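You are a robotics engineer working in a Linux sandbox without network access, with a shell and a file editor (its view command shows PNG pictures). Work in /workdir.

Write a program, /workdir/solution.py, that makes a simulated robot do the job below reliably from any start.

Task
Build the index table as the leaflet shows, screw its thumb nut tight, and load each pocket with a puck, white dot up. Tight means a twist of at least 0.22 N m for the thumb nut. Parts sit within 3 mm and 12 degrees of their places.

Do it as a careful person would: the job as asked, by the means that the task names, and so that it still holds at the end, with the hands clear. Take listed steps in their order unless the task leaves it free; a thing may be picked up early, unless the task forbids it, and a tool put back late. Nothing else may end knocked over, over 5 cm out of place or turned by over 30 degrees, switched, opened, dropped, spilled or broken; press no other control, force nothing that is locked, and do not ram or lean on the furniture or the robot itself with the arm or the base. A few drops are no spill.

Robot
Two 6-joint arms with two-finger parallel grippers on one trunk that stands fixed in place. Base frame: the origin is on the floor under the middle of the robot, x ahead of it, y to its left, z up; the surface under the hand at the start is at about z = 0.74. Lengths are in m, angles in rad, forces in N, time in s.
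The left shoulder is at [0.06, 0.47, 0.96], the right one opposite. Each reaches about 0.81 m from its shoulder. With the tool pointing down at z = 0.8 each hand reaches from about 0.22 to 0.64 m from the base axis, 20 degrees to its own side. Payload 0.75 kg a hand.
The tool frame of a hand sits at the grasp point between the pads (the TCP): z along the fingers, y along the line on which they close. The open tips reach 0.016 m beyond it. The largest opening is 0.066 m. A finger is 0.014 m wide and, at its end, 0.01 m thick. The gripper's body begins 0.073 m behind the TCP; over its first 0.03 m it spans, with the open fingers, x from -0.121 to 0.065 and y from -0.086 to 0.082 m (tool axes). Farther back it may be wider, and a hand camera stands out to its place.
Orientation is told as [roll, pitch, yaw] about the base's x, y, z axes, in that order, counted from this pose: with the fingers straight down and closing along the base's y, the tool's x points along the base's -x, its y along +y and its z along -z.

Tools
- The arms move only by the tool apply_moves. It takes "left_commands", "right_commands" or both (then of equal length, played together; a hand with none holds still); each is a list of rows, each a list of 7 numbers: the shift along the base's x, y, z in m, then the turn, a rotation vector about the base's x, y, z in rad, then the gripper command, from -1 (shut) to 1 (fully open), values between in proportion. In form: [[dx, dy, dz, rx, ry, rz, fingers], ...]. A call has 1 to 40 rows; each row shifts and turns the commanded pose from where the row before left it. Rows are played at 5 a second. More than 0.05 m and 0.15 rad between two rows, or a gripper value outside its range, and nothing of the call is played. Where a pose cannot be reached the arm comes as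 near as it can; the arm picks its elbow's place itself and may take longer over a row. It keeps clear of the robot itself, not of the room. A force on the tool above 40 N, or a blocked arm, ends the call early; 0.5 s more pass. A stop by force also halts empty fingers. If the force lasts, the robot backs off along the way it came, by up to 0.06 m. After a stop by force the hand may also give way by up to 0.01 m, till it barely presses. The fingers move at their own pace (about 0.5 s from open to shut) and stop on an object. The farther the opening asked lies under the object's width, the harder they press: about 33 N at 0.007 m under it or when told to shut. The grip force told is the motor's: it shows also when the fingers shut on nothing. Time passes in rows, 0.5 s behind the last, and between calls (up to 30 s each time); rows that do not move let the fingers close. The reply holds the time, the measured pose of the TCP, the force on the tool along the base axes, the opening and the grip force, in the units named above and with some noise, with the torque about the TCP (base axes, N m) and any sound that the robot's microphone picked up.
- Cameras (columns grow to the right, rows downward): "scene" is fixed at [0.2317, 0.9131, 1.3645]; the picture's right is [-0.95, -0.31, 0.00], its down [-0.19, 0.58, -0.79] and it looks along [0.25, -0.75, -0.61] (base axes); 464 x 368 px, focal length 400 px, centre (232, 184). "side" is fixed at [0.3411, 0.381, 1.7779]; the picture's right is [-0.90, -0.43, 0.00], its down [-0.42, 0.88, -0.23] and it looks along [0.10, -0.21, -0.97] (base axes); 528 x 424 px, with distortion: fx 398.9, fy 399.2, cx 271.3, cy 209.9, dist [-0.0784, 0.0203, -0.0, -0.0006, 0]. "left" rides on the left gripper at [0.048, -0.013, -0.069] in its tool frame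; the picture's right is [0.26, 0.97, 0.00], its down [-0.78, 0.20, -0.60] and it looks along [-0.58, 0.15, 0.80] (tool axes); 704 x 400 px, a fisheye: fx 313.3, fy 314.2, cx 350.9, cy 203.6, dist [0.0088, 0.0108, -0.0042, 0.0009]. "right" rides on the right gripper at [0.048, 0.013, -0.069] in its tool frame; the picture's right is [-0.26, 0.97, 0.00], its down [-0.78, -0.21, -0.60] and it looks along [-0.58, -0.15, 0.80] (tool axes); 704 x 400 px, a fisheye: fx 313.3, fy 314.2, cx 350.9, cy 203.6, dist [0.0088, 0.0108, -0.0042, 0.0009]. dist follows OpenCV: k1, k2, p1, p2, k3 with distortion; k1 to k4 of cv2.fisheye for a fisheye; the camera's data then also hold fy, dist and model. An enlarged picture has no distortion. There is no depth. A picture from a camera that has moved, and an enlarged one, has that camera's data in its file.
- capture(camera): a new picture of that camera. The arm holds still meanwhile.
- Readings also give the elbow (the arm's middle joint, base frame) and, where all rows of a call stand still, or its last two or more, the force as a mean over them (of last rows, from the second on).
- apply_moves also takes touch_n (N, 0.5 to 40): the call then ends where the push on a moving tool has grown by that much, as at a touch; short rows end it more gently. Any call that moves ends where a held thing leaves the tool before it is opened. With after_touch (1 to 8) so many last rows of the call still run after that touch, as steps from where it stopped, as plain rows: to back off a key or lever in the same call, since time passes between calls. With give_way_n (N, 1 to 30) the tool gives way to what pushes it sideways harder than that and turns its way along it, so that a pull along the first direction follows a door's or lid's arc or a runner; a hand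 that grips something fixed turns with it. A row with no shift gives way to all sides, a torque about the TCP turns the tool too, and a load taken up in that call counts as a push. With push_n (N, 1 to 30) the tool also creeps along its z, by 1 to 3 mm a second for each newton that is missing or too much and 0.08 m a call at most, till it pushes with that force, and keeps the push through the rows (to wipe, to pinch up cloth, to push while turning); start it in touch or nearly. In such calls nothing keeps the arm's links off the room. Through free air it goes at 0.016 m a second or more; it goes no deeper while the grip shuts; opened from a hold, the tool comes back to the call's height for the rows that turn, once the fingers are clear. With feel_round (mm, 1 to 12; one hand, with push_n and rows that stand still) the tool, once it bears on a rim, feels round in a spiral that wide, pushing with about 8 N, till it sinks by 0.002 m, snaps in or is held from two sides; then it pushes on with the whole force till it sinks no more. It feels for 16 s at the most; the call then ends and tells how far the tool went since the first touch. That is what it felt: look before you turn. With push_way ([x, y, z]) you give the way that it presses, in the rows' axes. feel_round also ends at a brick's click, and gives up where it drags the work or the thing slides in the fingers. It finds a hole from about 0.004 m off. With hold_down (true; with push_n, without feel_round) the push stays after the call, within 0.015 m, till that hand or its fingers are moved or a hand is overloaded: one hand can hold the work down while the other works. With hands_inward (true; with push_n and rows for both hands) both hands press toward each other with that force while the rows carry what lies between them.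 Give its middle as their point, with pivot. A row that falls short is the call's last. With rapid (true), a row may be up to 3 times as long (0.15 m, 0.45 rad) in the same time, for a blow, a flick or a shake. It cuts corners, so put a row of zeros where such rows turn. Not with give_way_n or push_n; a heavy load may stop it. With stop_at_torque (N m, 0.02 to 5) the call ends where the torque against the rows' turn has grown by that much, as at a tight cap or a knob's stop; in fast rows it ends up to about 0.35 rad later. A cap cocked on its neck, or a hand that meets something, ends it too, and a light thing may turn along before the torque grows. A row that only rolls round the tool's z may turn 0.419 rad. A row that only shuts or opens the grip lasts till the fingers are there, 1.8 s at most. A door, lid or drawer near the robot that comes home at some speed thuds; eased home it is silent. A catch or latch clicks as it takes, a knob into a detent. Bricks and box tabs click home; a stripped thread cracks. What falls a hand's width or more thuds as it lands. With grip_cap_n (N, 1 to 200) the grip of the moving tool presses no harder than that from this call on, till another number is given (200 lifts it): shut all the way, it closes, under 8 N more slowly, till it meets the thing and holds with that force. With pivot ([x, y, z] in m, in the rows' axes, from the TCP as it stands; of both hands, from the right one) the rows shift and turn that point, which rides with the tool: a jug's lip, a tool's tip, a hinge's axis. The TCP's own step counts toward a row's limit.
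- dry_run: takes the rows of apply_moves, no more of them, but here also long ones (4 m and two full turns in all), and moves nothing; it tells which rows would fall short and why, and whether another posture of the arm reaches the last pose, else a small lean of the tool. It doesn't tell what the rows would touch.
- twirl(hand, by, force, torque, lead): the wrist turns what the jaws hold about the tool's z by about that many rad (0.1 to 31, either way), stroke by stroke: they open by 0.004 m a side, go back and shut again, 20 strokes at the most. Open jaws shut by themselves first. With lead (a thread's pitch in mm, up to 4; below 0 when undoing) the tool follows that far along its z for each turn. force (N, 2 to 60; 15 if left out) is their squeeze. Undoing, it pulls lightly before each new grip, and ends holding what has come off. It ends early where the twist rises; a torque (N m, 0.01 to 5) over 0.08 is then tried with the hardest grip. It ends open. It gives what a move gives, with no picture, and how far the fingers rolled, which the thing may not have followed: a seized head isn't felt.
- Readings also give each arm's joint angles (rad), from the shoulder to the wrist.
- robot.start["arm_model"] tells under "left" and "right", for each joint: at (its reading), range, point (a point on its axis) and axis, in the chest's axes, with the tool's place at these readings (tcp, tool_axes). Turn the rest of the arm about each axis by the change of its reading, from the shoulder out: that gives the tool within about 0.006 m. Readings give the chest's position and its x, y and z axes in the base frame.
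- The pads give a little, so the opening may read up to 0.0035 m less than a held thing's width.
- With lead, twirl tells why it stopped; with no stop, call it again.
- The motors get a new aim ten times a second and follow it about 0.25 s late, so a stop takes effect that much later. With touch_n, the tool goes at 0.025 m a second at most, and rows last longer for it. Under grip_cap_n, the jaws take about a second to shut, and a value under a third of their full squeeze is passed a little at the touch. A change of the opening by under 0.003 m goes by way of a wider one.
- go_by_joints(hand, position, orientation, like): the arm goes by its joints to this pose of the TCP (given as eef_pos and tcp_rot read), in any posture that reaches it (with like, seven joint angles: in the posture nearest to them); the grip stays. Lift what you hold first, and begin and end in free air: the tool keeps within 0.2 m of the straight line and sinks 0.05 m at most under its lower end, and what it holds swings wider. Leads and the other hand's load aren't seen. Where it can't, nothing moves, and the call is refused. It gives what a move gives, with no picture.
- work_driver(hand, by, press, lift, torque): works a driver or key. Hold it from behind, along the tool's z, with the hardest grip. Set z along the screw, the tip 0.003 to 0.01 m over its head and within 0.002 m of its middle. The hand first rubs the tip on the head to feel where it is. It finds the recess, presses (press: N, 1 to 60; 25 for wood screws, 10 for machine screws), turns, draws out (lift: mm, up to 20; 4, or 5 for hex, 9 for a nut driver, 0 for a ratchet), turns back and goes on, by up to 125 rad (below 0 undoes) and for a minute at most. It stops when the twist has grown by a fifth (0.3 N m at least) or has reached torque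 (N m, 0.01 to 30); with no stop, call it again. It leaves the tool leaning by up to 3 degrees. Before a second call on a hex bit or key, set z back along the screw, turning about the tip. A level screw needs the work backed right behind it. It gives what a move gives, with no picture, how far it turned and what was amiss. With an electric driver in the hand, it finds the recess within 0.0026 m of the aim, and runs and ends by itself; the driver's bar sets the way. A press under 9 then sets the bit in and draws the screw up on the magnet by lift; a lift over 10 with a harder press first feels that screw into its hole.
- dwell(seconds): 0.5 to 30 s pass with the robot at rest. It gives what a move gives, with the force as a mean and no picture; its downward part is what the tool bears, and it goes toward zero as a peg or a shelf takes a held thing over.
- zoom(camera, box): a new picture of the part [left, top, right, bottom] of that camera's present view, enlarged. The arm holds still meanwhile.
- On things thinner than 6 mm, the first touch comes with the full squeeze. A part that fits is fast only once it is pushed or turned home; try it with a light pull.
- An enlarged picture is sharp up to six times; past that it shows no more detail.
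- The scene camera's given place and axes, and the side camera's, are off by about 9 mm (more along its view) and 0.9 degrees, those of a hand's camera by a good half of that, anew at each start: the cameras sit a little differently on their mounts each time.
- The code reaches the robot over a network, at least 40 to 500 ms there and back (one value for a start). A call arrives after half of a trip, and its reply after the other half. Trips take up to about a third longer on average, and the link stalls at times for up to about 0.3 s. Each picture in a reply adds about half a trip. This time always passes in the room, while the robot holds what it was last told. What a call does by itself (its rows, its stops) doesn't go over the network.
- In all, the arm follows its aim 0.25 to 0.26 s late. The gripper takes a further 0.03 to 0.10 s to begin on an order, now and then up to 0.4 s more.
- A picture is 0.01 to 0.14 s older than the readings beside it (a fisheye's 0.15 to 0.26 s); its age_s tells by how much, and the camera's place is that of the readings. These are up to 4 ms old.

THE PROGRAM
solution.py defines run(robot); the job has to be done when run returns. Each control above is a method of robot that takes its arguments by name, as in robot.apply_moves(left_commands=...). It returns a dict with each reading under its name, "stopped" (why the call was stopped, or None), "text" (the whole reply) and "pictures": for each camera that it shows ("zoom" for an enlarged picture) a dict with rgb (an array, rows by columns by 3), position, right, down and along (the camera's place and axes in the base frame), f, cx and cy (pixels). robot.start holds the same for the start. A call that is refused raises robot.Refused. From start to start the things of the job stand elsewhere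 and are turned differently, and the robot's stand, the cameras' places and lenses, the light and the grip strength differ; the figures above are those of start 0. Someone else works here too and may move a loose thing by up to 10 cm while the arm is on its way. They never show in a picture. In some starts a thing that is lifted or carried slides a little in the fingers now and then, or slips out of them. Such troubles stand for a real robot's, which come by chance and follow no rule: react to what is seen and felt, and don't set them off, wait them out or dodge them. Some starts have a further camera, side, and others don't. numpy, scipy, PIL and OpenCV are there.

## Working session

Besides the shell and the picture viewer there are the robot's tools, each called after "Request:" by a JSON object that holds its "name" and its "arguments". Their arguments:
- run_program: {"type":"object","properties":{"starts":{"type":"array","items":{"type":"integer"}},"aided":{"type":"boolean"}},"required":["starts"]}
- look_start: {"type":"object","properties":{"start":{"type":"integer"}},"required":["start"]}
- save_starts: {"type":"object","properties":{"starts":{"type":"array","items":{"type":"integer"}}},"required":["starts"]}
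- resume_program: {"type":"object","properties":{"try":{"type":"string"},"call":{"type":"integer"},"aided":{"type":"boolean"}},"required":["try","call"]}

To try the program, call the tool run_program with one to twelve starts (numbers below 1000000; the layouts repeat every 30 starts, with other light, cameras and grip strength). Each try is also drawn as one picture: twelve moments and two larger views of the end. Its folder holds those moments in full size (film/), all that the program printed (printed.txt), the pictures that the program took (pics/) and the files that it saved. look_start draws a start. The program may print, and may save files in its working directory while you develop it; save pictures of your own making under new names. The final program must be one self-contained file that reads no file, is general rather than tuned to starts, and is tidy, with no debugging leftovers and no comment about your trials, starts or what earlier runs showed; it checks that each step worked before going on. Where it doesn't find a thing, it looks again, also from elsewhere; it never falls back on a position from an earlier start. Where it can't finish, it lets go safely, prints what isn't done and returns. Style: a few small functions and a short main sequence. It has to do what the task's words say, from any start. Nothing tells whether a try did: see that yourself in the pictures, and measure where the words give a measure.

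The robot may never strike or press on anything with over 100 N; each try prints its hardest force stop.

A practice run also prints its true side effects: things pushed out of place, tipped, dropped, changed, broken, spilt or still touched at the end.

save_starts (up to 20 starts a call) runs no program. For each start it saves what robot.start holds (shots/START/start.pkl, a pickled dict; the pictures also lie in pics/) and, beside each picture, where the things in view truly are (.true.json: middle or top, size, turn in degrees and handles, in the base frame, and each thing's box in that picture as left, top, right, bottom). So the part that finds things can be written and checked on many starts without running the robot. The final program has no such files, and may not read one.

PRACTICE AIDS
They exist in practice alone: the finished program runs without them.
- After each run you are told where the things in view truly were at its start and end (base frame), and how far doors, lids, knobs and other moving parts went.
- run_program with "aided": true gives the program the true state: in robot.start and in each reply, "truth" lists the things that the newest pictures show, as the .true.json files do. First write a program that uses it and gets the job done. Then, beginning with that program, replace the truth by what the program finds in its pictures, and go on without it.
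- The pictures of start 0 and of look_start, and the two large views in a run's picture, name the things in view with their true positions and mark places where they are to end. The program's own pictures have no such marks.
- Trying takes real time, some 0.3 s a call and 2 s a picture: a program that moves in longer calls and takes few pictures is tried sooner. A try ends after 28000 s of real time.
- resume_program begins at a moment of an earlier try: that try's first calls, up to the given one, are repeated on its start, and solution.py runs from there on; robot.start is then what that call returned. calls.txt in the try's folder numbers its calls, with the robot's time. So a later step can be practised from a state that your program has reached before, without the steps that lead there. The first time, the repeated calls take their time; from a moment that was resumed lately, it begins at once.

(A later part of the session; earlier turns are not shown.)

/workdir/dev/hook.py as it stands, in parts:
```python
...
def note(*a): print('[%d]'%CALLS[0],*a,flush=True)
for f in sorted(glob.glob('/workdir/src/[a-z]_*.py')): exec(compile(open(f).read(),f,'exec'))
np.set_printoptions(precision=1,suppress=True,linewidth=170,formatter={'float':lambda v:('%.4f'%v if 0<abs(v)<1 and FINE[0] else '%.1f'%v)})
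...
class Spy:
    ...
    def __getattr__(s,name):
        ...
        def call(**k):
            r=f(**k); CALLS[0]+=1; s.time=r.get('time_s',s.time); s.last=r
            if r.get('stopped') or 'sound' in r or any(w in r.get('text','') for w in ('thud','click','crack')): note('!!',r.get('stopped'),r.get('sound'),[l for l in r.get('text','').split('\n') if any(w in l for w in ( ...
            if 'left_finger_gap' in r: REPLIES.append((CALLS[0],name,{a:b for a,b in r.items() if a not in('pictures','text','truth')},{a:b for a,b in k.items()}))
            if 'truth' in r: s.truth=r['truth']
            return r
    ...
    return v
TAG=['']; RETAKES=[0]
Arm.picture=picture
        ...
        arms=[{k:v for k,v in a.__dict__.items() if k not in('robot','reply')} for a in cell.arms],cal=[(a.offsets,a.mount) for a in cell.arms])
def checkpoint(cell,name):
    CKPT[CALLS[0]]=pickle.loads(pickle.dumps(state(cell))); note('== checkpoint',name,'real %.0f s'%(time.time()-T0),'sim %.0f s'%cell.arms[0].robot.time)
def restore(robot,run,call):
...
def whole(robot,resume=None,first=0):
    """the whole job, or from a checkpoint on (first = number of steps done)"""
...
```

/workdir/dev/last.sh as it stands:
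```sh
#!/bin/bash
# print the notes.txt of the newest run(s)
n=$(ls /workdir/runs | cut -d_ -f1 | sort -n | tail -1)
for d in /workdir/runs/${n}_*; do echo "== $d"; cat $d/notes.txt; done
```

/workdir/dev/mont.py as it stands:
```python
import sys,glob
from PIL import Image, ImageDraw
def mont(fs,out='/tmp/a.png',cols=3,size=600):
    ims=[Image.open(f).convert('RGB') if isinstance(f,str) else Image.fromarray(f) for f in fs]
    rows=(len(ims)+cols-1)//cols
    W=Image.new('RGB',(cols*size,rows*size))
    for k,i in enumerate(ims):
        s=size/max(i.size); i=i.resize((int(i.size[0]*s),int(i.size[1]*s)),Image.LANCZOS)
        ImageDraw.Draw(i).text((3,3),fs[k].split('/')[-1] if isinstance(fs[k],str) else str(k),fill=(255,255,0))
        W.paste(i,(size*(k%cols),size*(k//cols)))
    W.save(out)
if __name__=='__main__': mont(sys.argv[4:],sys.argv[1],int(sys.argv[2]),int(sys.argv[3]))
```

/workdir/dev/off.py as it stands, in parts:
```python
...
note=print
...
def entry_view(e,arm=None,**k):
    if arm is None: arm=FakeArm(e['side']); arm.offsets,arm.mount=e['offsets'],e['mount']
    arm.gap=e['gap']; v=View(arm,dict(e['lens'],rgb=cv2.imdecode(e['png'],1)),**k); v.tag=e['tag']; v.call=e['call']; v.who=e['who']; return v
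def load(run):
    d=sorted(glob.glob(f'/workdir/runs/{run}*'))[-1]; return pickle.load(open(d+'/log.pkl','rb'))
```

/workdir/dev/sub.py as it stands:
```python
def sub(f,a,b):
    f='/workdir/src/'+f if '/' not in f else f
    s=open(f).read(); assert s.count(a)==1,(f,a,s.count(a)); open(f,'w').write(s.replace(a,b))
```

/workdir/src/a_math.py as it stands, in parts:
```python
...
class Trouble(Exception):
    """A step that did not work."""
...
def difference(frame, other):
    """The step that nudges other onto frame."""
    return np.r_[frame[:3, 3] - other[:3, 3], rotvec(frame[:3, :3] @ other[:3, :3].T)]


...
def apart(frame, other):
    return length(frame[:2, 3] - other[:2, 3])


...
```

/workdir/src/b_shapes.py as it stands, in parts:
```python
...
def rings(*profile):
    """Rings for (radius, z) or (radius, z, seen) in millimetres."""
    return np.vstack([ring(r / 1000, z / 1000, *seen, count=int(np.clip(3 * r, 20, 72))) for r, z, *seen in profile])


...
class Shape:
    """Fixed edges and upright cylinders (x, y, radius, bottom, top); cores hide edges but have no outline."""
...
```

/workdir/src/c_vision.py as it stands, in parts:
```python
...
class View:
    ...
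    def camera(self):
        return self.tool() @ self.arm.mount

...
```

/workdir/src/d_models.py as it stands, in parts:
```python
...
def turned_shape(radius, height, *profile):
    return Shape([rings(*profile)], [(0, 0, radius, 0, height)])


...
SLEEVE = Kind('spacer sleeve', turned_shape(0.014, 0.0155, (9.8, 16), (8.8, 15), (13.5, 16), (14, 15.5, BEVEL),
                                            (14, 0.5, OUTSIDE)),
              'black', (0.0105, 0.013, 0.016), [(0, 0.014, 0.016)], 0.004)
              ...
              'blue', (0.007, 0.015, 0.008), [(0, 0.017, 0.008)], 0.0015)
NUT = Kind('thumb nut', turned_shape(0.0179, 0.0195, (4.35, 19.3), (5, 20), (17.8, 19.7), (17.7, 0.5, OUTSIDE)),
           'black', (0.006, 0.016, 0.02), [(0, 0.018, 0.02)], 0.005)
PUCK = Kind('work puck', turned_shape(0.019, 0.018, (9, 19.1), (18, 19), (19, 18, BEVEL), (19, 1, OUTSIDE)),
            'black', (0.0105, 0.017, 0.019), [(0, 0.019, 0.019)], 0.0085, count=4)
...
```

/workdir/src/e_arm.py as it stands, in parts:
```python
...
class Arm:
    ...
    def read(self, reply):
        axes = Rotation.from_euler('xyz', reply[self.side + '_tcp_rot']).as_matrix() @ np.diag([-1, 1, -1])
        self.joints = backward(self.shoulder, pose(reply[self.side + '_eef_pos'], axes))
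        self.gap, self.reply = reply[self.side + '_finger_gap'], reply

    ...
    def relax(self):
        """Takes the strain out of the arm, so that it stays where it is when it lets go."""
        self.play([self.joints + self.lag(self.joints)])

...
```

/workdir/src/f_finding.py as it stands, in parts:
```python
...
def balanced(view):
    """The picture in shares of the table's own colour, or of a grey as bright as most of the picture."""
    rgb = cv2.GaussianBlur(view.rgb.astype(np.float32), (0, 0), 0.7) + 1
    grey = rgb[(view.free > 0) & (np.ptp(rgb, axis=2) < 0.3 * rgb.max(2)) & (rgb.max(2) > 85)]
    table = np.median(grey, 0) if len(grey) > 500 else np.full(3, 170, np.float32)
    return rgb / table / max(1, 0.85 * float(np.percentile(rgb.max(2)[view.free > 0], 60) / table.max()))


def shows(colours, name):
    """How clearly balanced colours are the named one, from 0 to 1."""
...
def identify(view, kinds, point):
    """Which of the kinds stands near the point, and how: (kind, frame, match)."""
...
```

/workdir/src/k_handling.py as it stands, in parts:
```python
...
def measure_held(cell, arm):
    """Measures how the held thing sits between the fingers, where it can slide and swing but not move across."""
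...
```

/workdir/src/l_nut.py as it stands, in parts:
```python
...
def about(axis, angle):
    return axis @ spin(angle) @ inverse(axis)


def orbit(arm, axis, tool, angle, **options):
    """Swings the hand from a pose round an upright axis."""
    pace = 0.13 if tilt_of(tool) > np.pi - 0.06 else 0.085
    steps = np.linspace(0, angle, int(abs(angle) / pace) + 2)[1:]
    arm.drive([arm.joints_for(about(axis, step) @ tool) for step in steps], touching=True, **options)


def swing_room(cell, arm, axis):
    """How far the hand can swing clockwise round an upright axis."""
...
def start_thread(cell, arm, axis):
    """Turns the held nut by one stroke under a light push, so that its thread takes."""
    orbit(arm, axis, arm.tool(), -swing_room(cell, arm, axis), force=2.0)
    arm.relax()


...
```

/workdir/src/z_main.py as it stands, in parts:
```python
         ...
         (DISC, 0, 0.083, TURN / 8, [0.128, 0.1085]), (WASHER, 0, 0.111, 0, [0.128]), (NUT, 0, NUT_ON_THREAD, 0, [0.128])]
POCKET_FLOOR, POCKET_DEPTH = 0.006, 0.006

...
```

View /tmp/a.png

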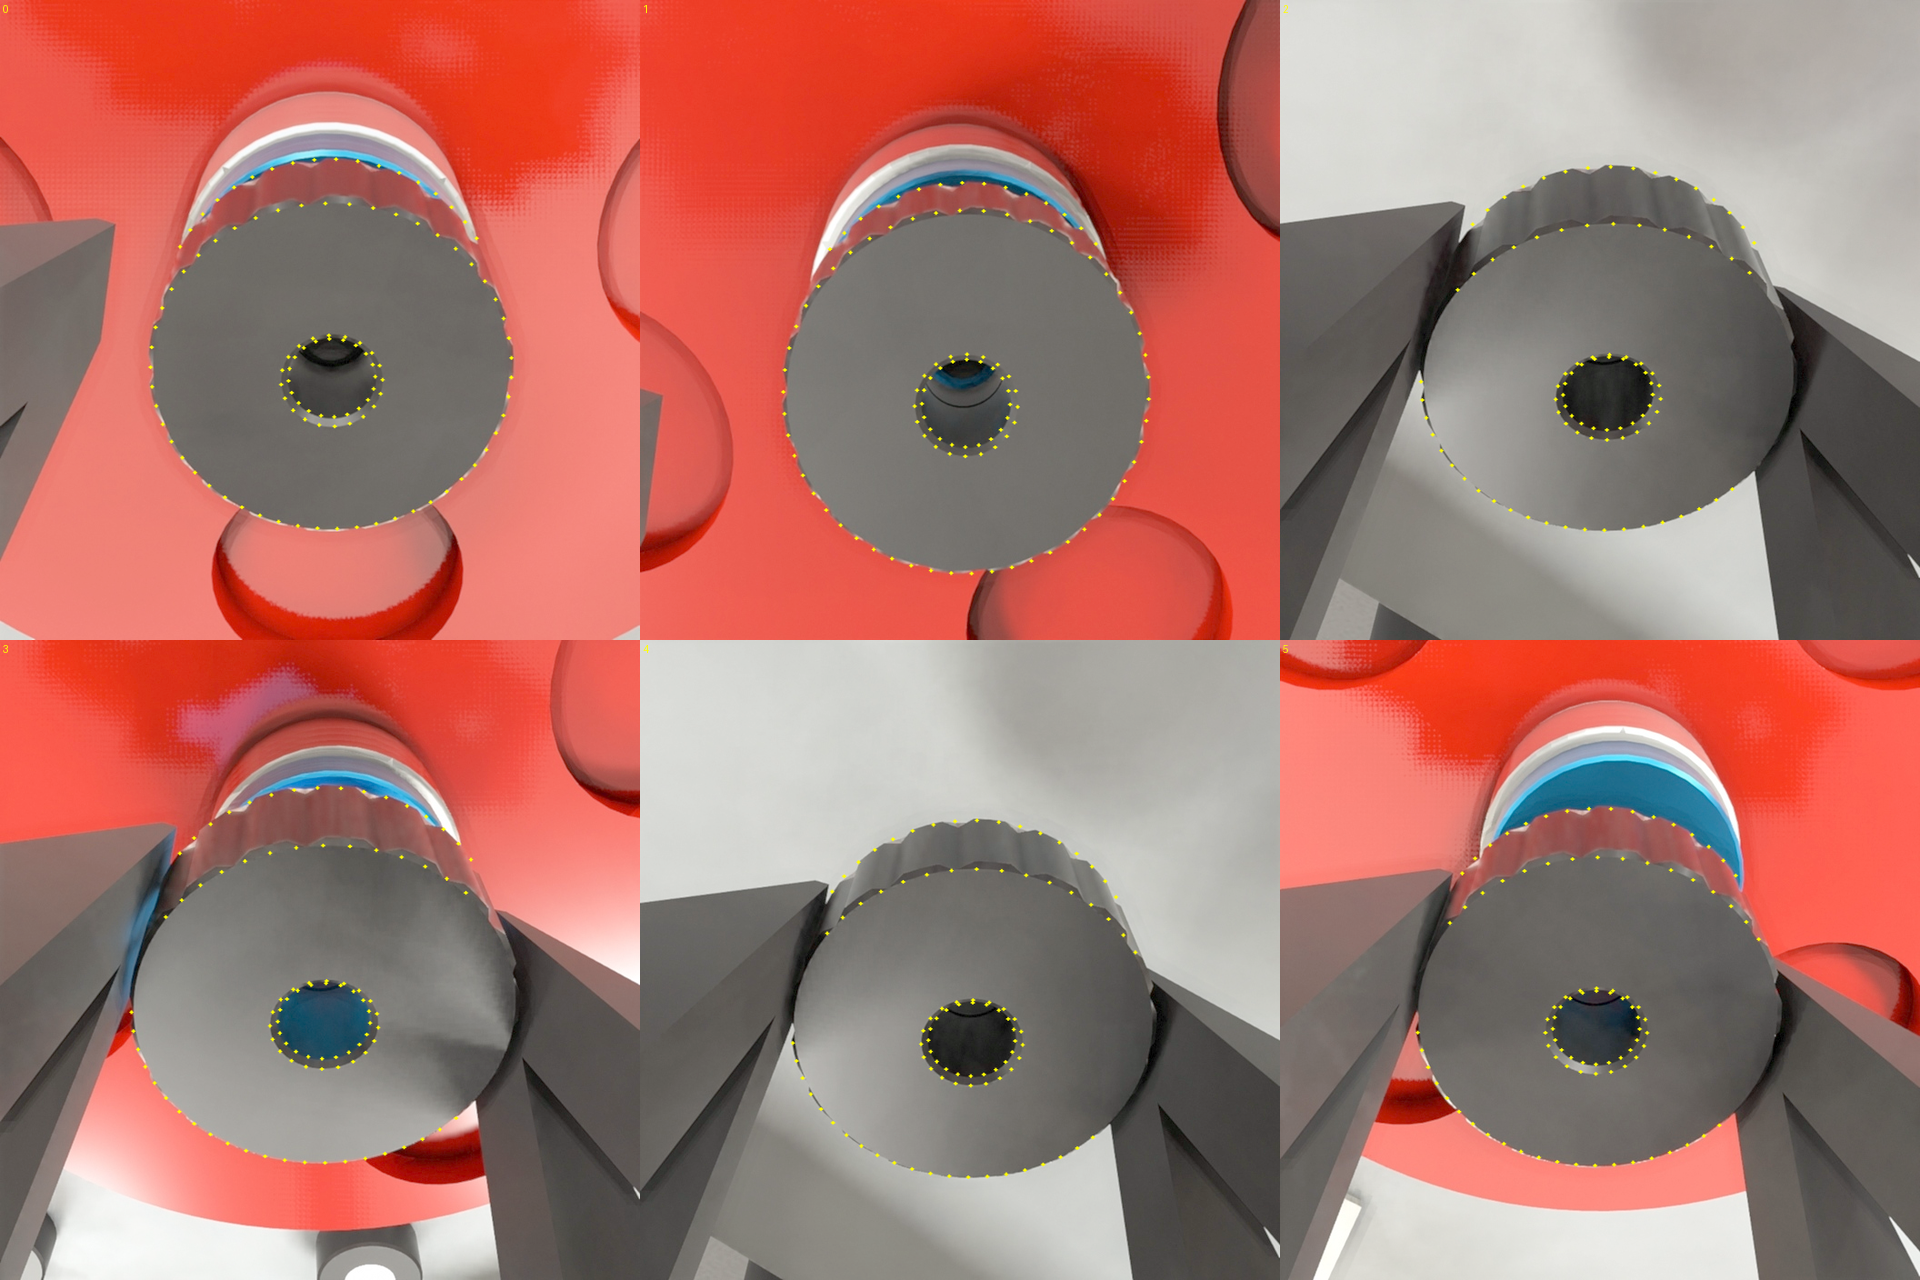

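```bash
cd /workdir; cat > /tmp/e.py <<'E'
exec(open('/workdir/dev/sub.py').read())
sub('d_models.py',"""turned_shape(0.0179, 0.0195, (4.35, 19.3), (5, 20), (17.8, 19.7), (17.7, 0.5, OUTSIDE)),""",
"""Shape([rings((4.3, 19.3), (5, 20), (17.5, 20))], [(0, 0, 0.0178, 0.008, 0.019)]),""")
sub('l_nut.py','''    """Turns the held nut by one stroke under a light push, so that its thread takes."""
    orbit(arm, axis, arm.tool(), -swing_room(cell, arm, axis), force=2.0)
    arm.relax()
''','''    """Turns the held nut by one stroke under a light push, so that its thread takes; back again if it strays."""
    tool, angle = arm.tool(), swing_room(cell, arm, axis)
    orbit(arm, axis, tool, -angle, force=2.0)
    arm.relax()
    measure_held(cell, arm)
    note('thread', angle, difference(arm.tool() @ cell.hold, axis) * 1e3)
    if apart(arm.tool() @ cell.hold, axis) > 0.0025:
        orbit(arm, axis, about(axis, -angle) @ tool, angle + 0.2)
        raise Trouble('the nut has missed its thread')
''')
E
python3 /tmp/e.py; cat > /tmp/a.py <<'E'
exec(open('/workdir/dev/off.py').read())
def up(i,g=0.6): return (255*(i/255.)**g).astype(np.uint8)
for run in ('012','011','010','009','008'):
  try: L,S=load(run)
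  except Exception as x: print(run,x); continue
  for e in L:
    if e['who'][0]=='inspect':
        v=entry_view(e); cam=v.camera()
        d=cam[:3,:3]@np.r_[(np.array(v.rgb.shape[1::-1])/2-v.centre)/v.focus,1]; p=cam[:3,3]+d*(TABLE+.012-cam[2,3])/d[2]
        c=balanced(v)[300:400,300:400].reshape(-1,3)
        if shows(balanced(v),'black')[200:500,200:500].mean()<.25: continue
        r=[identify(v,[k],p) for k in (PUCK,NUT,SLEEVE)]
        print(run,e['call'],[round(float(x[2]),2) for x in r],max(r,key=lambda x:x[2])[1][:3,3])
E
python3 /tmp/a.py
```

```text
012 61 [0.0, 0.77, 0.39] [0.3049 0.2433 0.738 ]
012 71 [0.73, 0.0, 0.45] [0.4726 0.4131 0.7379]
012 78 [0.76, 0.28, 0.32] [0.3441 0.4903 0.742 ]
012 80 [0.82, 0.0, 0.28] [0.469  0.4118 0.7402]
012 94 [0.8, 0.0, 0.29] [0.2788 0.3731 0.7419]
011 58 [0.0, 0.69, 0.3] [ 0.4003 -0.0479  0.7449]
011 61 [0.9, 0.0, 0.38] [0.3985 0.3963 0.7397]
011 63 [0.0, 0.1, 0.1] [0.2409 0.0844 0.7391]
011 67 [0.0, 0.34, 0.48] [0.6045 0.017  0.749 ]
011 69 [0.0, 0.16, 0.21] [0.3987 0.3413 0.7561]
011 70 [0.03, 0.0, 0.0] [0.4506 0.2074 0.7537]
011 76 [0.0, 0.24, 0.26] [0.5396 0.2623 0.7423]
011 93 [0.0, 0.0, 0.0] [ 0.4953 -0.1532  0.74  ]
011 100 [0.0, 0.01, 0.0] [0.2804 0.0484 0.7617]
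011 101 [0.0, 0.08, 0.09] [0.1493 0.0483 0.7541]
011 107 [0.89, 0.0, 0.31] [0.3813 0.5289 0.7393]
011 108 [0.0, 0.0, 0.07] [0.245  0.7011 0.7537]
011 111 [0.17, 0.0, 0.0] [0.5808 0.2379 0.7369]
011 124 [0.0, 0.16, 0.17] [0.232  0.0524 0.7486]
011 127 [0.0, 0.15, 0.49] [0.605  0.0166 0.7513]
011 139 [0.0, 0.18, 0.49] [0.6054 0.0164 0.7509]
011 163 [0.0, 0.21, 0.26] [0.5706 0.2561 0.7479]
011 172 [0.0, 0.13, 0.15] [0.2304 0.0808 0.7372]
011 175 [0.0, 0.17, 0.2] [ 0.23   -0.0942  0.7545]
011 177 [0.0, 0.16, 0.19] [ 0.2309 -0.0343  0.7516]
011 218 [0.02, 0.25, 0.0] [0.599  0.2574 0.7355]
011 245 [0.0, 0.13, 0.2] [ 0.2365 -0.2357  0.7376]
011 247 [0.0, 0.23, 0.22] [ 0.2271 -0.0606  0.7408]
011 249 [0.0, 0.23, 0.44] [0.6051 0.0169 0.7492]
011 252 [0.04, 0.12, 0.29] [0.5702 0.2565 0.749 ]
011 255 [0.0, 0.17, 0.24] [0.4023 0.3857 0.7539]
011 264 [0.0, 0.1, 0.23] [0.5691 0.2537 0.7521]
011 276 [0.05, 0.29, 0.25] [0.5821 0.2607 0.7301]
011 279 [0.19, 0.14, 0.24] [0.5744 0.2579 0.7472]
011 287 [0.0, 0.11, 0.11] [0.2346 0.4684 0.7412]
011 311 [0.0, 0.35, 0.8] [0.3989 0.2671 0.7416]
011 312 [0.0, 0.0, 0.0] [0.2773 0.1165 0.74  ]
011 313 [0.0, 0.0, 0.0] [0.277 0.117 0.74 ]
011 321 [0.84, 0.31, 0.41] [0.6618 0.278  0.7396]
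011 329 [0.0, 0.32, 0.52] [0.6056 0.0166 0.7509]
011 333 [0.0, 0.0, 0.0] [ 0.5237 -0.0984  0.7399]
011 334 [0.0, 0.0, 0.0] [ 0.4519 -0.1739  0.74  ]
011 342 [0.0, 0.0, 0.0] [ 0.5501 -0.1318  0.7587]
011 346 [0.0, 0.22, 0.19] [0.2453 0.0421 0.7418]
011 347 [0.0, 0.16, 0.18] [0.2186 0.0288 0.7399]
011 353 [0.03, 0.0, 0.0] [0.2724 0.1836 0.7545]
011 354 [0.0, 0.19, 0.2] [0.2014 0.2206 0.7401]
011 355 [0.11, 0.23, 0.27] [0.4892 0.2724 0.7352]
011 359 [0.0, 0.01, 0.06] [0.507  0.1292 0.7354]
011 362 [0.14, 0.29, 0.32] [0.532  0.1508 0.7549]
011 373 [0.0, 0.1, 0.26] [0.6052 0.0167 0.751 ]
011 409 [0.0, 0.12, 0.15] [ 0.2356 -0.2168  0.7378]
011 412 [0.0, 0.18, 0.13] [ 0.2262 -0.1391  0.7568]
011 418 [0.0, 0.23, 0.2] [0.2339 0.077  0.7472]
011 421 [0.0, 0.15, 0.15] [0.2464 0.0276 0.7462]
011 424 [0.0, 0.17, 0.19] [ 0.2391 -0.0087  0.7376]
011 427 [0.0, 0.21, 0.23] [0.5715 0.2567 0.7524]
011 430 [0.0, 0.19, 0.22] [0.2391 0.2243 0.7358]
011 433 [0.0, 0.21, 0.2] [0.2248 0.1069 0.7382]
011 449 [0.0, 0.24, 0.2] [0.5767 0.2618 0.7548]
010 [Errno 2] No such file or directory: '/workdir/runs/010_start2/log.pkl'
009 [Errno 2] No such file or directory: '/workdir/runs/009_start2/log.pkl'
```

Request:
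{"name": "resume_program", "arguments": {"try": "017_start6", "call": 302}}

```text
start 6: the program ran to its end; ended at 1452 s after 372 calls; force stops 0; side effects: none; picture: runs/024_start6/film.png
truly, at the start (base frame, m): ball bearing middle [0.598, 0.287, 0.745], turned 69.0 degrees; spindle middle [0.492, -0.002, 0.803], turned -94.0 degrees; geneva cross middle [0.379, 0.16, 0.751], turned -101.0 degrees; drive crank middle [0.394, -0.01, 0.753], turned -52.0 degrees; spacer sleeve middle [0.263, 0.179, 0.748], turned -127.0 degrees; index disc middle [0.444, 0.625, 0.754], turned 174.0 degrees; clamp washer middle [0.278, 0.01, 0.744], turned -109.0 degrees; work puck middle [0.339, 0.493, 0.749], turned 22.0 degrees; work puck middle [0.465, 0.416, 0.749], turned 6.0 degrees; work puck middle [0.344, 0.316, 0.749], turned 118.0 degrees; work puck middle [0.275, 0.375, 0.749], turned -58.0 degrees; thumb nut middle [0.3, 0.242, 0.75], turned -38.0 degrees; peg board middle [0.497, 0.066, 0.754], turned -94.0 degrees
truly, at the end (base frame, m): spindle middle [0.455, 0.315, 0.812], turned -136.0 degrees; drive crank middle [0.456, 0.256, 0.793], turned -87.0 degrees; index disc middle [0.455, 0.315, 0.837], turned 131.0 degrees; clamp washer middle [0.455, 0.316, 0.855], turned -73.0 degrees; work puck middle [0.339, 0.493, 0.749], turned 22.0 degrees; work puck middle [0.46, 0.371, 0.837], turned -55.0 degrees; work puck middle [0.344, 0.316, 0.749], turned 118.0 degrees; work puck middle [0.275, 0.375, 0.749], turned -58.0 degrees; thumb nut middle [0.455, 0.315, 0.869], turned -106.0 degrees
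```

```bash
cd /workdir; dev/last.sh
```

```text
== /workdir/runs/024_start6
[302] == checkpoint surveyed real 2 s sim 0 s
[302] == checkpoint room real 2 s sim 0 s
[302] plan thumb nut left cost 0.49 0.49 lean 0.0 [0.4581 0.3114 0.8668]
[305] measure thumb nut 0.83 [-2.0 -3.5 2.6 -10.7 -7.4 -0.6]
[307] pick thumb nut [0.4 -0.1 -0.1 -2.7 -2.1 0.1]
[310] held thumb nut [0.83 0.83 0.82 0.83] [0.0 0.2 0.2 -4.5 16.1 0.0] gap 0.0343
[315] held thumb nut [0.82 0.82 0.83 0.82] [-0.3 0.2 0.4 -4.0 5.3 -0.0] gap 0.0343
[322]   lined up [0.3 0.5 0.0 3.7 -3.3 -2.3] -1.2
[323]   dip 0.006 [-0.1 -0.1 -1.2 -2.7 3.6 0.3] [-2.40 0.40 2.10]
[324]   sink 1.5 [-0.1 -0.3 -0.1 1.4 0.7 0.2] [4.40 -1.60 4.90]
[329] held thumb nut [0.86 0.86 0.86 0.86] [0.1 0.2 -0.3 -2.5 7.5 0.0] gap 0.0345
[329] thread 5.7 [-0.0 0.1 -1.3 4.8 -12.5 577.4]
[333] measure thumb nut 0.83 [0.4 0.2 -1.3 2.1 -6.0 0.1]
[333] stroke plan left 0.31 0.0
[337] measure thumb nut 0.82 [-0.4 -0.1 0.4 -1.7 5.7 0.0]
[340] pick thumb nut [-0.4 -0.6 0.3 2.4 1.7 -2.2]
[351] stroke 5.71 [0.00 0.09 0.09 0.11 0.12 0.10 0.12 0.13 0.09 0.04 0.09] 0.0346 [1.0 -0.3 -1.1 4.7 -4.1 13.8]
[367] stroke 5.71 [0.04 0.09 0.16 0.13 0.12 0.10 0.14 0.12 0.08 0.10 0.12 0.14] 0.0349 [0.1 0.8 -1.0 5.9 0.9 10.8]
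[383] stroke 5.71 [0.12 0.14 0.13 0.10 0.10 0.13 0.06 0.14 0.13 0.10 0.09 0.09] 0.035 [0.3 1.2 -0.9 7.6 4.5 18.9]
[401] stroke 5.71 [0.09 0.09 0.08 0.09 0.14 0.10 0.10 0.14 0.17 0.10 0.12 0.05] 0.0349 [0.9 0.3 -0.9 7.8 -4.6 7.7]
[418] stroke 5.71 [0.12 0.05 0.10 0.10 0.11 0.11 0.17 0.08 0.14 0.07 0.11 0.07] 0.0346 [1.3 -0.4 -0.9 7.3 -6.7 7.7]
[434] stroke 3.65 [0.11 0.07 0.13 0.09 0.19 0.24 0.31 0.38 0.47 0.48 0.50 0.55] 0.034 [-0.7 2.2 -0.5 11.8 12.1 28.7]
[441] measure thumb nut 0.64 [-0.5 -0.0 0.7 1.3 -0.9 0.1]
[441] == checkpoint thumb nut real 760 s sim 973 s
[445] measure index disc 0.79 [-0.0 0.5 0.5 -0.6 -1.0 -81.9]
[445] plan work puck left cost 2.23 2.23 lean 0.5 [0.4634 0.3668 0.8305]
[448] measure work puck 0.77 [-0.5 -0.0 -0.4 -2.5 -1.4 -0.1]
[452] pick work puck [-0.1 -0.5 0.4 -1.1 5.1 -3.1]
[455] held work puck [0.81 0.81 0.81 0.81] [-0.6 0.4 -0.4 -3.8 1.9 0.0] gap 0.0357
[459] held work puck [0.85 0.85 0.85 0.85] [-0.1 0.4 0.1 -3.9 0.3 0.0] gap 0.0357
[461]   lined up [-0.0 -0.3 0.0 -4.0 -5.0 -0.1] 1.1
[462]   dip 0.006 [-1.8 1.9 -6.2 8.9 20.0 3.6] [1.30 0.60 -0.70]
[463]   sink 1.5 [-0.1 1.2 -1.0 6.1 3.4 1.4] [-1.40 -0.20 0.70]
[468] measure work puck 0.74 [0.3 1.7 -2.9 3.6 7.8 0.1]
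[468] plan work puck left cost 2.5 2.5 lean 0.1 [0.4634 0.3668 0.8305]
[472] measure work puck 0.73 [0.3 -0.8 -0.3 -10.4 -6.3 1.8]
[476] pick work puck [0.3 0.2 -0.4 -5.6 0.9 1.3]
[480] held work puck [0.84 0.84 0.84 0.84] [-0.6 0.4 -0.4 -3.6 6.2 0.0] gap 0.0366
[483] held work puck [0.86 0.86 0.86 0.86] [-0.0 0.3 0.1 -4.3 0.6 0.0] gap 0.0366
[490]   lined up [-0.2 -0.4 0.0 0.8 -6.0 -1.4] 1.0
[491]   dip 0.006 [-2.3 -0.2 -4.3 -3.4 21.0 1.5] [-2.00 -0.30 -0.30]
[492]   sink 1.5 [-1.3 0.5 -2.1 -2.2 4.1 2.7] [4.00 -0.70 -0.20]
[497] measure work puck 0.69 [-0.7 0.5 -3.0 -7.7 -8.9 -0.0]
[497] plan work puck left cost 2.71 2.71 lean 0.2 [0.4634 0.3668 0.8305]
[501] measure work puck 0.75 [-0.3 -0.0 -0.2 13.0 15.4 -0.4]
[507] pick work puck [0.4 -0.3 0.3 -0.2 -6.0 -0.8]
[511] held work puck [0.84 0.84 0.84 0.84] [-0.3 0.4 -0.2 3.1 3.9 0.0] gap 0.0362
[514] held work puck [0.86 0.86 0.86 0.86] [-0.1 0.4 0.0 1.1 2.0 0.0] gap 0.0362
[514]   lined up [0.1 0.3 0.0 -2.3 -10.8 3.2] 0.4
[515]   dip 0.006 [-2.6 0.9 -5.6 5.7 28.3 0.3] [-2.00 -0.40 -0.90]
[516]   sink 1.5 [-1.9 1.5 -3.3 5.9 11.1 -0.1] [2.90 -1.30 -0.40]
[520] measure work puck 0.74 [-1.9 0.8 -2.8 9.0 9.0 0.1]
[520] plan work puck left cost 2.47 2.47 lean 0.1 [0.4634 0.3668 0.8305]
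[523] measure work puck 0.67 [1.6 -0.3 -0.9 -18.0 -68.8 -9.7]
[528] pick work puck [0.9 -0.2 0.1 -0.8 -7.1 -0.4]
[532] held work puck [0.83 0.83 0.83 0.83] [-2.3 -0.1 -1.0 -40.3 34.6 0.0] gap 0.0367
[536] held work puck [0.84 0.84 0.84 0.84] [-0.0 -0.2 0.1 -41.6 -0.2 0.0] gap 0.0367
[540]   lined up [-0.4 0.2 0.0 1.4 4.2 3.4] -1.5
[541]   dip 0.006 [-3.0 0.6 -5.8 3.1 18.1 3.5] [-3.00 1.10 -0.70]
[542]   sink 1.5 [-1.8 1.1 -1.1 4.0 6.5 5.5] [1.30 -0.50 0.70]
[547] measure work puck 0.56 [-2.7 1.8 -1.4 43.5 8.7 -2.6]
[547] plan work puck left cost 0.23 0.23 lean 0.0 [0.4634 0.3668 0.8305]
[550] measure work puck 0.72 [1.4 -1.4 -2.0 -50.9 -60.8 -53.8]
[554] pick work puck [0.0 -0.6 0.1 0.1 5.6 -1.4]
[557] held work puck [0.82 0.82 0.82 0.82] [-1.8 -0.3 -1.5 -48.3 -6.0 -0.0] gap 0.036
[560] held work puck [0.80 0.80 0.80 0.80] [0.0 -0.3 -0.0 -48.8 -0.2 -0.0] gap 0.036
[563]   lined up [0.3 -0.4 0.0 -1.4 -4.9 1.5] -0.8
[564]   dip 0.006 [-3.3 1.1 -4.7 6.7 22.4 -1.3] [-3.10 1.20 -0.20]
[565]   sink 1.5 [-1.7 -0.2 -1.6 0.0 8.2 0.1] [1.30 -0.50 0.20]
[569] measure work puck 0.82 [-2.0 0.3 -3.0 4.6 3.9 -0.0]
[569] plan work puck left cost 2.58 2.58 lean 0.1 [0.4634 0.3668 0.8305]
[573] measure work puck 0.75 [0.4 0.3 -0.3 3.9 -3.8 -0.8]
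[575] pick work puck [-0.6 0.6 0.3 1.1 5.6 5.2]
[579] held work puck [0.81 0.81 0.81 0.81] [-0.3 0.5 -0.4 9.2 4.3 -0.0] gap 0.0359
[582] held work puck [0.84 0.84 0.84 0.84] [0.3 0.4 -2.6 4.1 -0.6 -0.0] gap 0.036
[585]   lined up [0.1 -0.4 0.0 4.1 -3.2 -0.6] 0.6
[586]   dip 0.006 [-1.3 0.6 -2.6 -3.0 9.7 -0.2] [-3.40 1.40 1.90]
[587]   dip 0.01 [-2.9 0.7 -7.5 -0.7 20.7 0.8] [0.80 -0.40 -0.50]
[588]   sink 1.5 [-2.1 1.6 -3.6 2.0 7.8 1.9] [2.30 0.30 -1.60]
[593] measure work puck 0.69 [-1.2 0.2 -3.3 -34.4 -13.3 -0.5]
[593] plan work puck left cost 2.8 2.8 lean 0.2 [0.4634 0.3668 0.8305]
[597] measure work puck 0.74 [-0.5 1.2 0.4 40.0 20.0 -4.2]
[601] pick work puck [-0.7 0.1 0.2 7.7 5.0 -4.4]
[605] held work puck [0.84 0.84 0.85 0.84] [-1.4 0.5 -0.8 2.0 8.1 0.0] gap 0.0367
[609] held work puck [0.87 0.87 0.87 0.87] [-0.1 0.4 0.1 -1.2 1.5 0.0] gap 0.0367
[612]   lined up [0.6 -0.1 0.0 1.9 -3.6 2.6] -0.3
[613]   dip 0.006 [-0.6 0.4 -2.3 -1.2 7.8 -5.5] [-4.40 0.90 1.50]
[614]   dip 0.01 [-2.5 0.5 -8.1 1.8 24.5 -6.4] [-3.90 0.00 -1.10]
[615]   sink 1.5 [0.2 0.7 -3.1 1.9 7.3 1.7] [4.50 -0.30 -0.70]
[619] measure work puck 0.79 [0.4 0.4 -3.2 5.3 4.4 -0.0]
[619] plan work puck left cost 2.62 2.62 lean 0.1 [0.4634 0.3668 0.8305]
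[622] measure work puck 0.75 [0.1 -0.0 0.1 -5.2 -2.0 0.3]
[627] pick work puck [-0.3 0.1 0.2 -1.4 -2.7 -0.7]
[630] held work puck [0.81 0.82 0.82 0.82] [0.5 0.4 -0.2 -0.5 -1.5 -0.0] gap 0.0359
[634] held work puck [0.85 0.85 0.85 0.85] [-0.0 0.4 -0.1 -1.8 3.0 0.0] gap 0.0359
[636]   lined up [-0.3 0.1 0.0 -0.6 2.4 -4.4] -0.9
[637]   dip 0.006 [-1.9 -0.1 -3.9 1.9 10.8 4.3] [1.40 -0.80 -0.30]
[638]   sink 1.5 [-2.6 0.1 -0.4 1.1 8.3 -4.7] [-0.50 0.70 0.70]
[643] measure work puck 0.76 [-2.9 -0.2 -3.5 2.1 -2.6 0.0]
[643] plan work puck left cost 2.72 2.72 lean 0.2 [0.4634 0.3668 0.8305]
[647] measure work puck 0.73 [-0.5 0.3 0.7 3.3 18.0 1.1]
[651] pick work puck [-0.7 -0.7 0.8 -2.9 -1.9 2.2]
[655] held work puck [0.83 0.84 0.84 0.84] [-0.6 0.4 -0.8 -1.9 5.5 0.0] gap 0.0363
[659] held work puck [0.86 0.86 0.86 0.86] [-0.1 0.3 0.1 -4.4 1.2 0.0] gap 0.0363
[664]   lined up [0.2 -0.2 0.0 -2.4 -0.3 1.0] 0.1
[665]   dip 0.006 [-1.3 -0.2 -4.0 1.1 9.4 -1.0] [-0.30 -0.70 1.00]
[666]   sink 1.5 [-0.5 1.1 -1.6 3.4 4.1 5.0] [0.20 0.20 -1.20]
[670] measure work puck 0.82 [0.6 0.1 -3.1 1.6 3.3 0.0]
NOT DONE the work puck is not fitted ['work puck', 'work puck', 'work puck', 'work puck']
FINISHED False
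[674] == checkpoint end real 2446 s sim 1452 s
```

View /workdir/runs/024_start6/film.png

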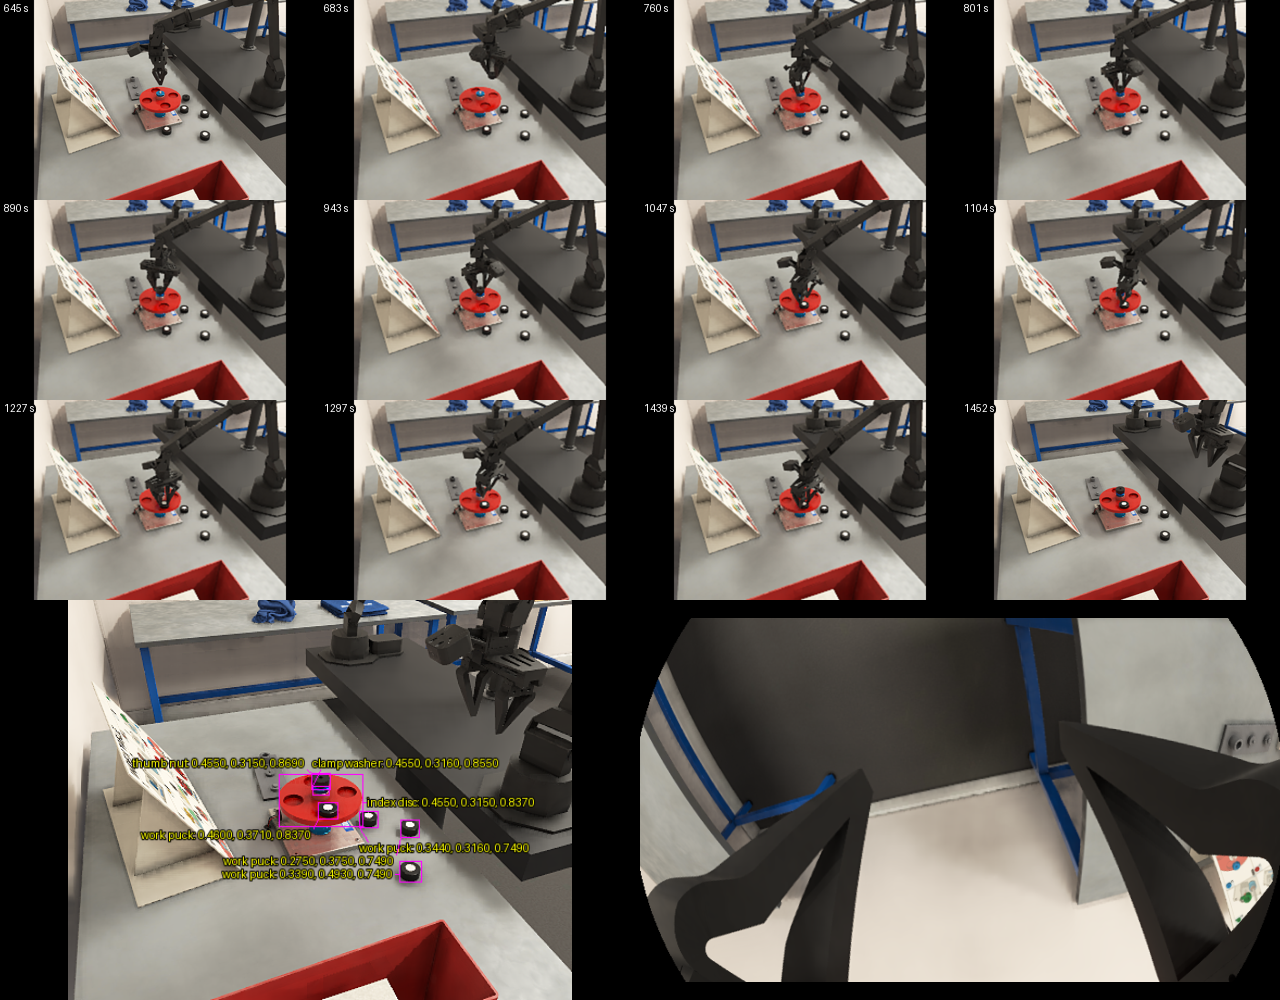

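```bash
cd /workdir; cat > /tmp/e.py <<'E'
exec(open('/workdir/dev/sub.py').read())
sub('z_main.py',"POCKET_FLOOR, POCKET_DEPTH = 0.006, 0.006","POCKET_FLOOR, POCKET_DEPTH = 0.004, 0.008")
sub('/workdir/dev/hook.py',"""            r=f(**k); CALLS[0]+=1;""","""            if time.time()-T0>LIMIT[0]: raise RuntimeError('dev time limit')
            r=f(**k); CALLS[0]+=1;""")
sub('/workdir/dev/hook.py',"TAG=[''];","LIMIT=[4500]; TAG=[''];")
sub('/workdir/dev/hook.py',"""'real %.0f s'%(time.time()-T0),""","""'real %.0f s'%(time.time()-T0),'cpu %.0f s'%time.process_time(),""")
E
python3 /tmp/e.py
cat > dev/build.py <<'E'
"""writes the final solution.py from the sources, without the development calls"""
import glob,re,sys
text=''.join(open(f).read() for f in sorted(glob.glob('/workdir/src/[a-z]_*.py')))
text=''.join(l for l in text.splitlines(True) if not re.match(r'\s*(note|checkpoint)\(',l))
text=re.sub(r'\n{4,}','\n\n\n',text)
assert 'note(' not in text and 'checkpoint(' not in text
compile(text,'solution.py','exec')
open(sys.argv[1] if len(sys.argv)>1 else '/workdir/solution.py','w').write(text)
print(len(text.splitlines()),'lines')
E
python3 dev/build.py /tmp/final.py
cat > solution.py <<'E'
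exec(open('/workdir/dev/hook.py').read())
def run(robot): whole(robot)
E
nproc; free -g
```

```text
1657 lines
2
               total        used        free      shared  buff/cache   available
Mem:               3           0           3           0           0           3
Swap:              0           0           0
```

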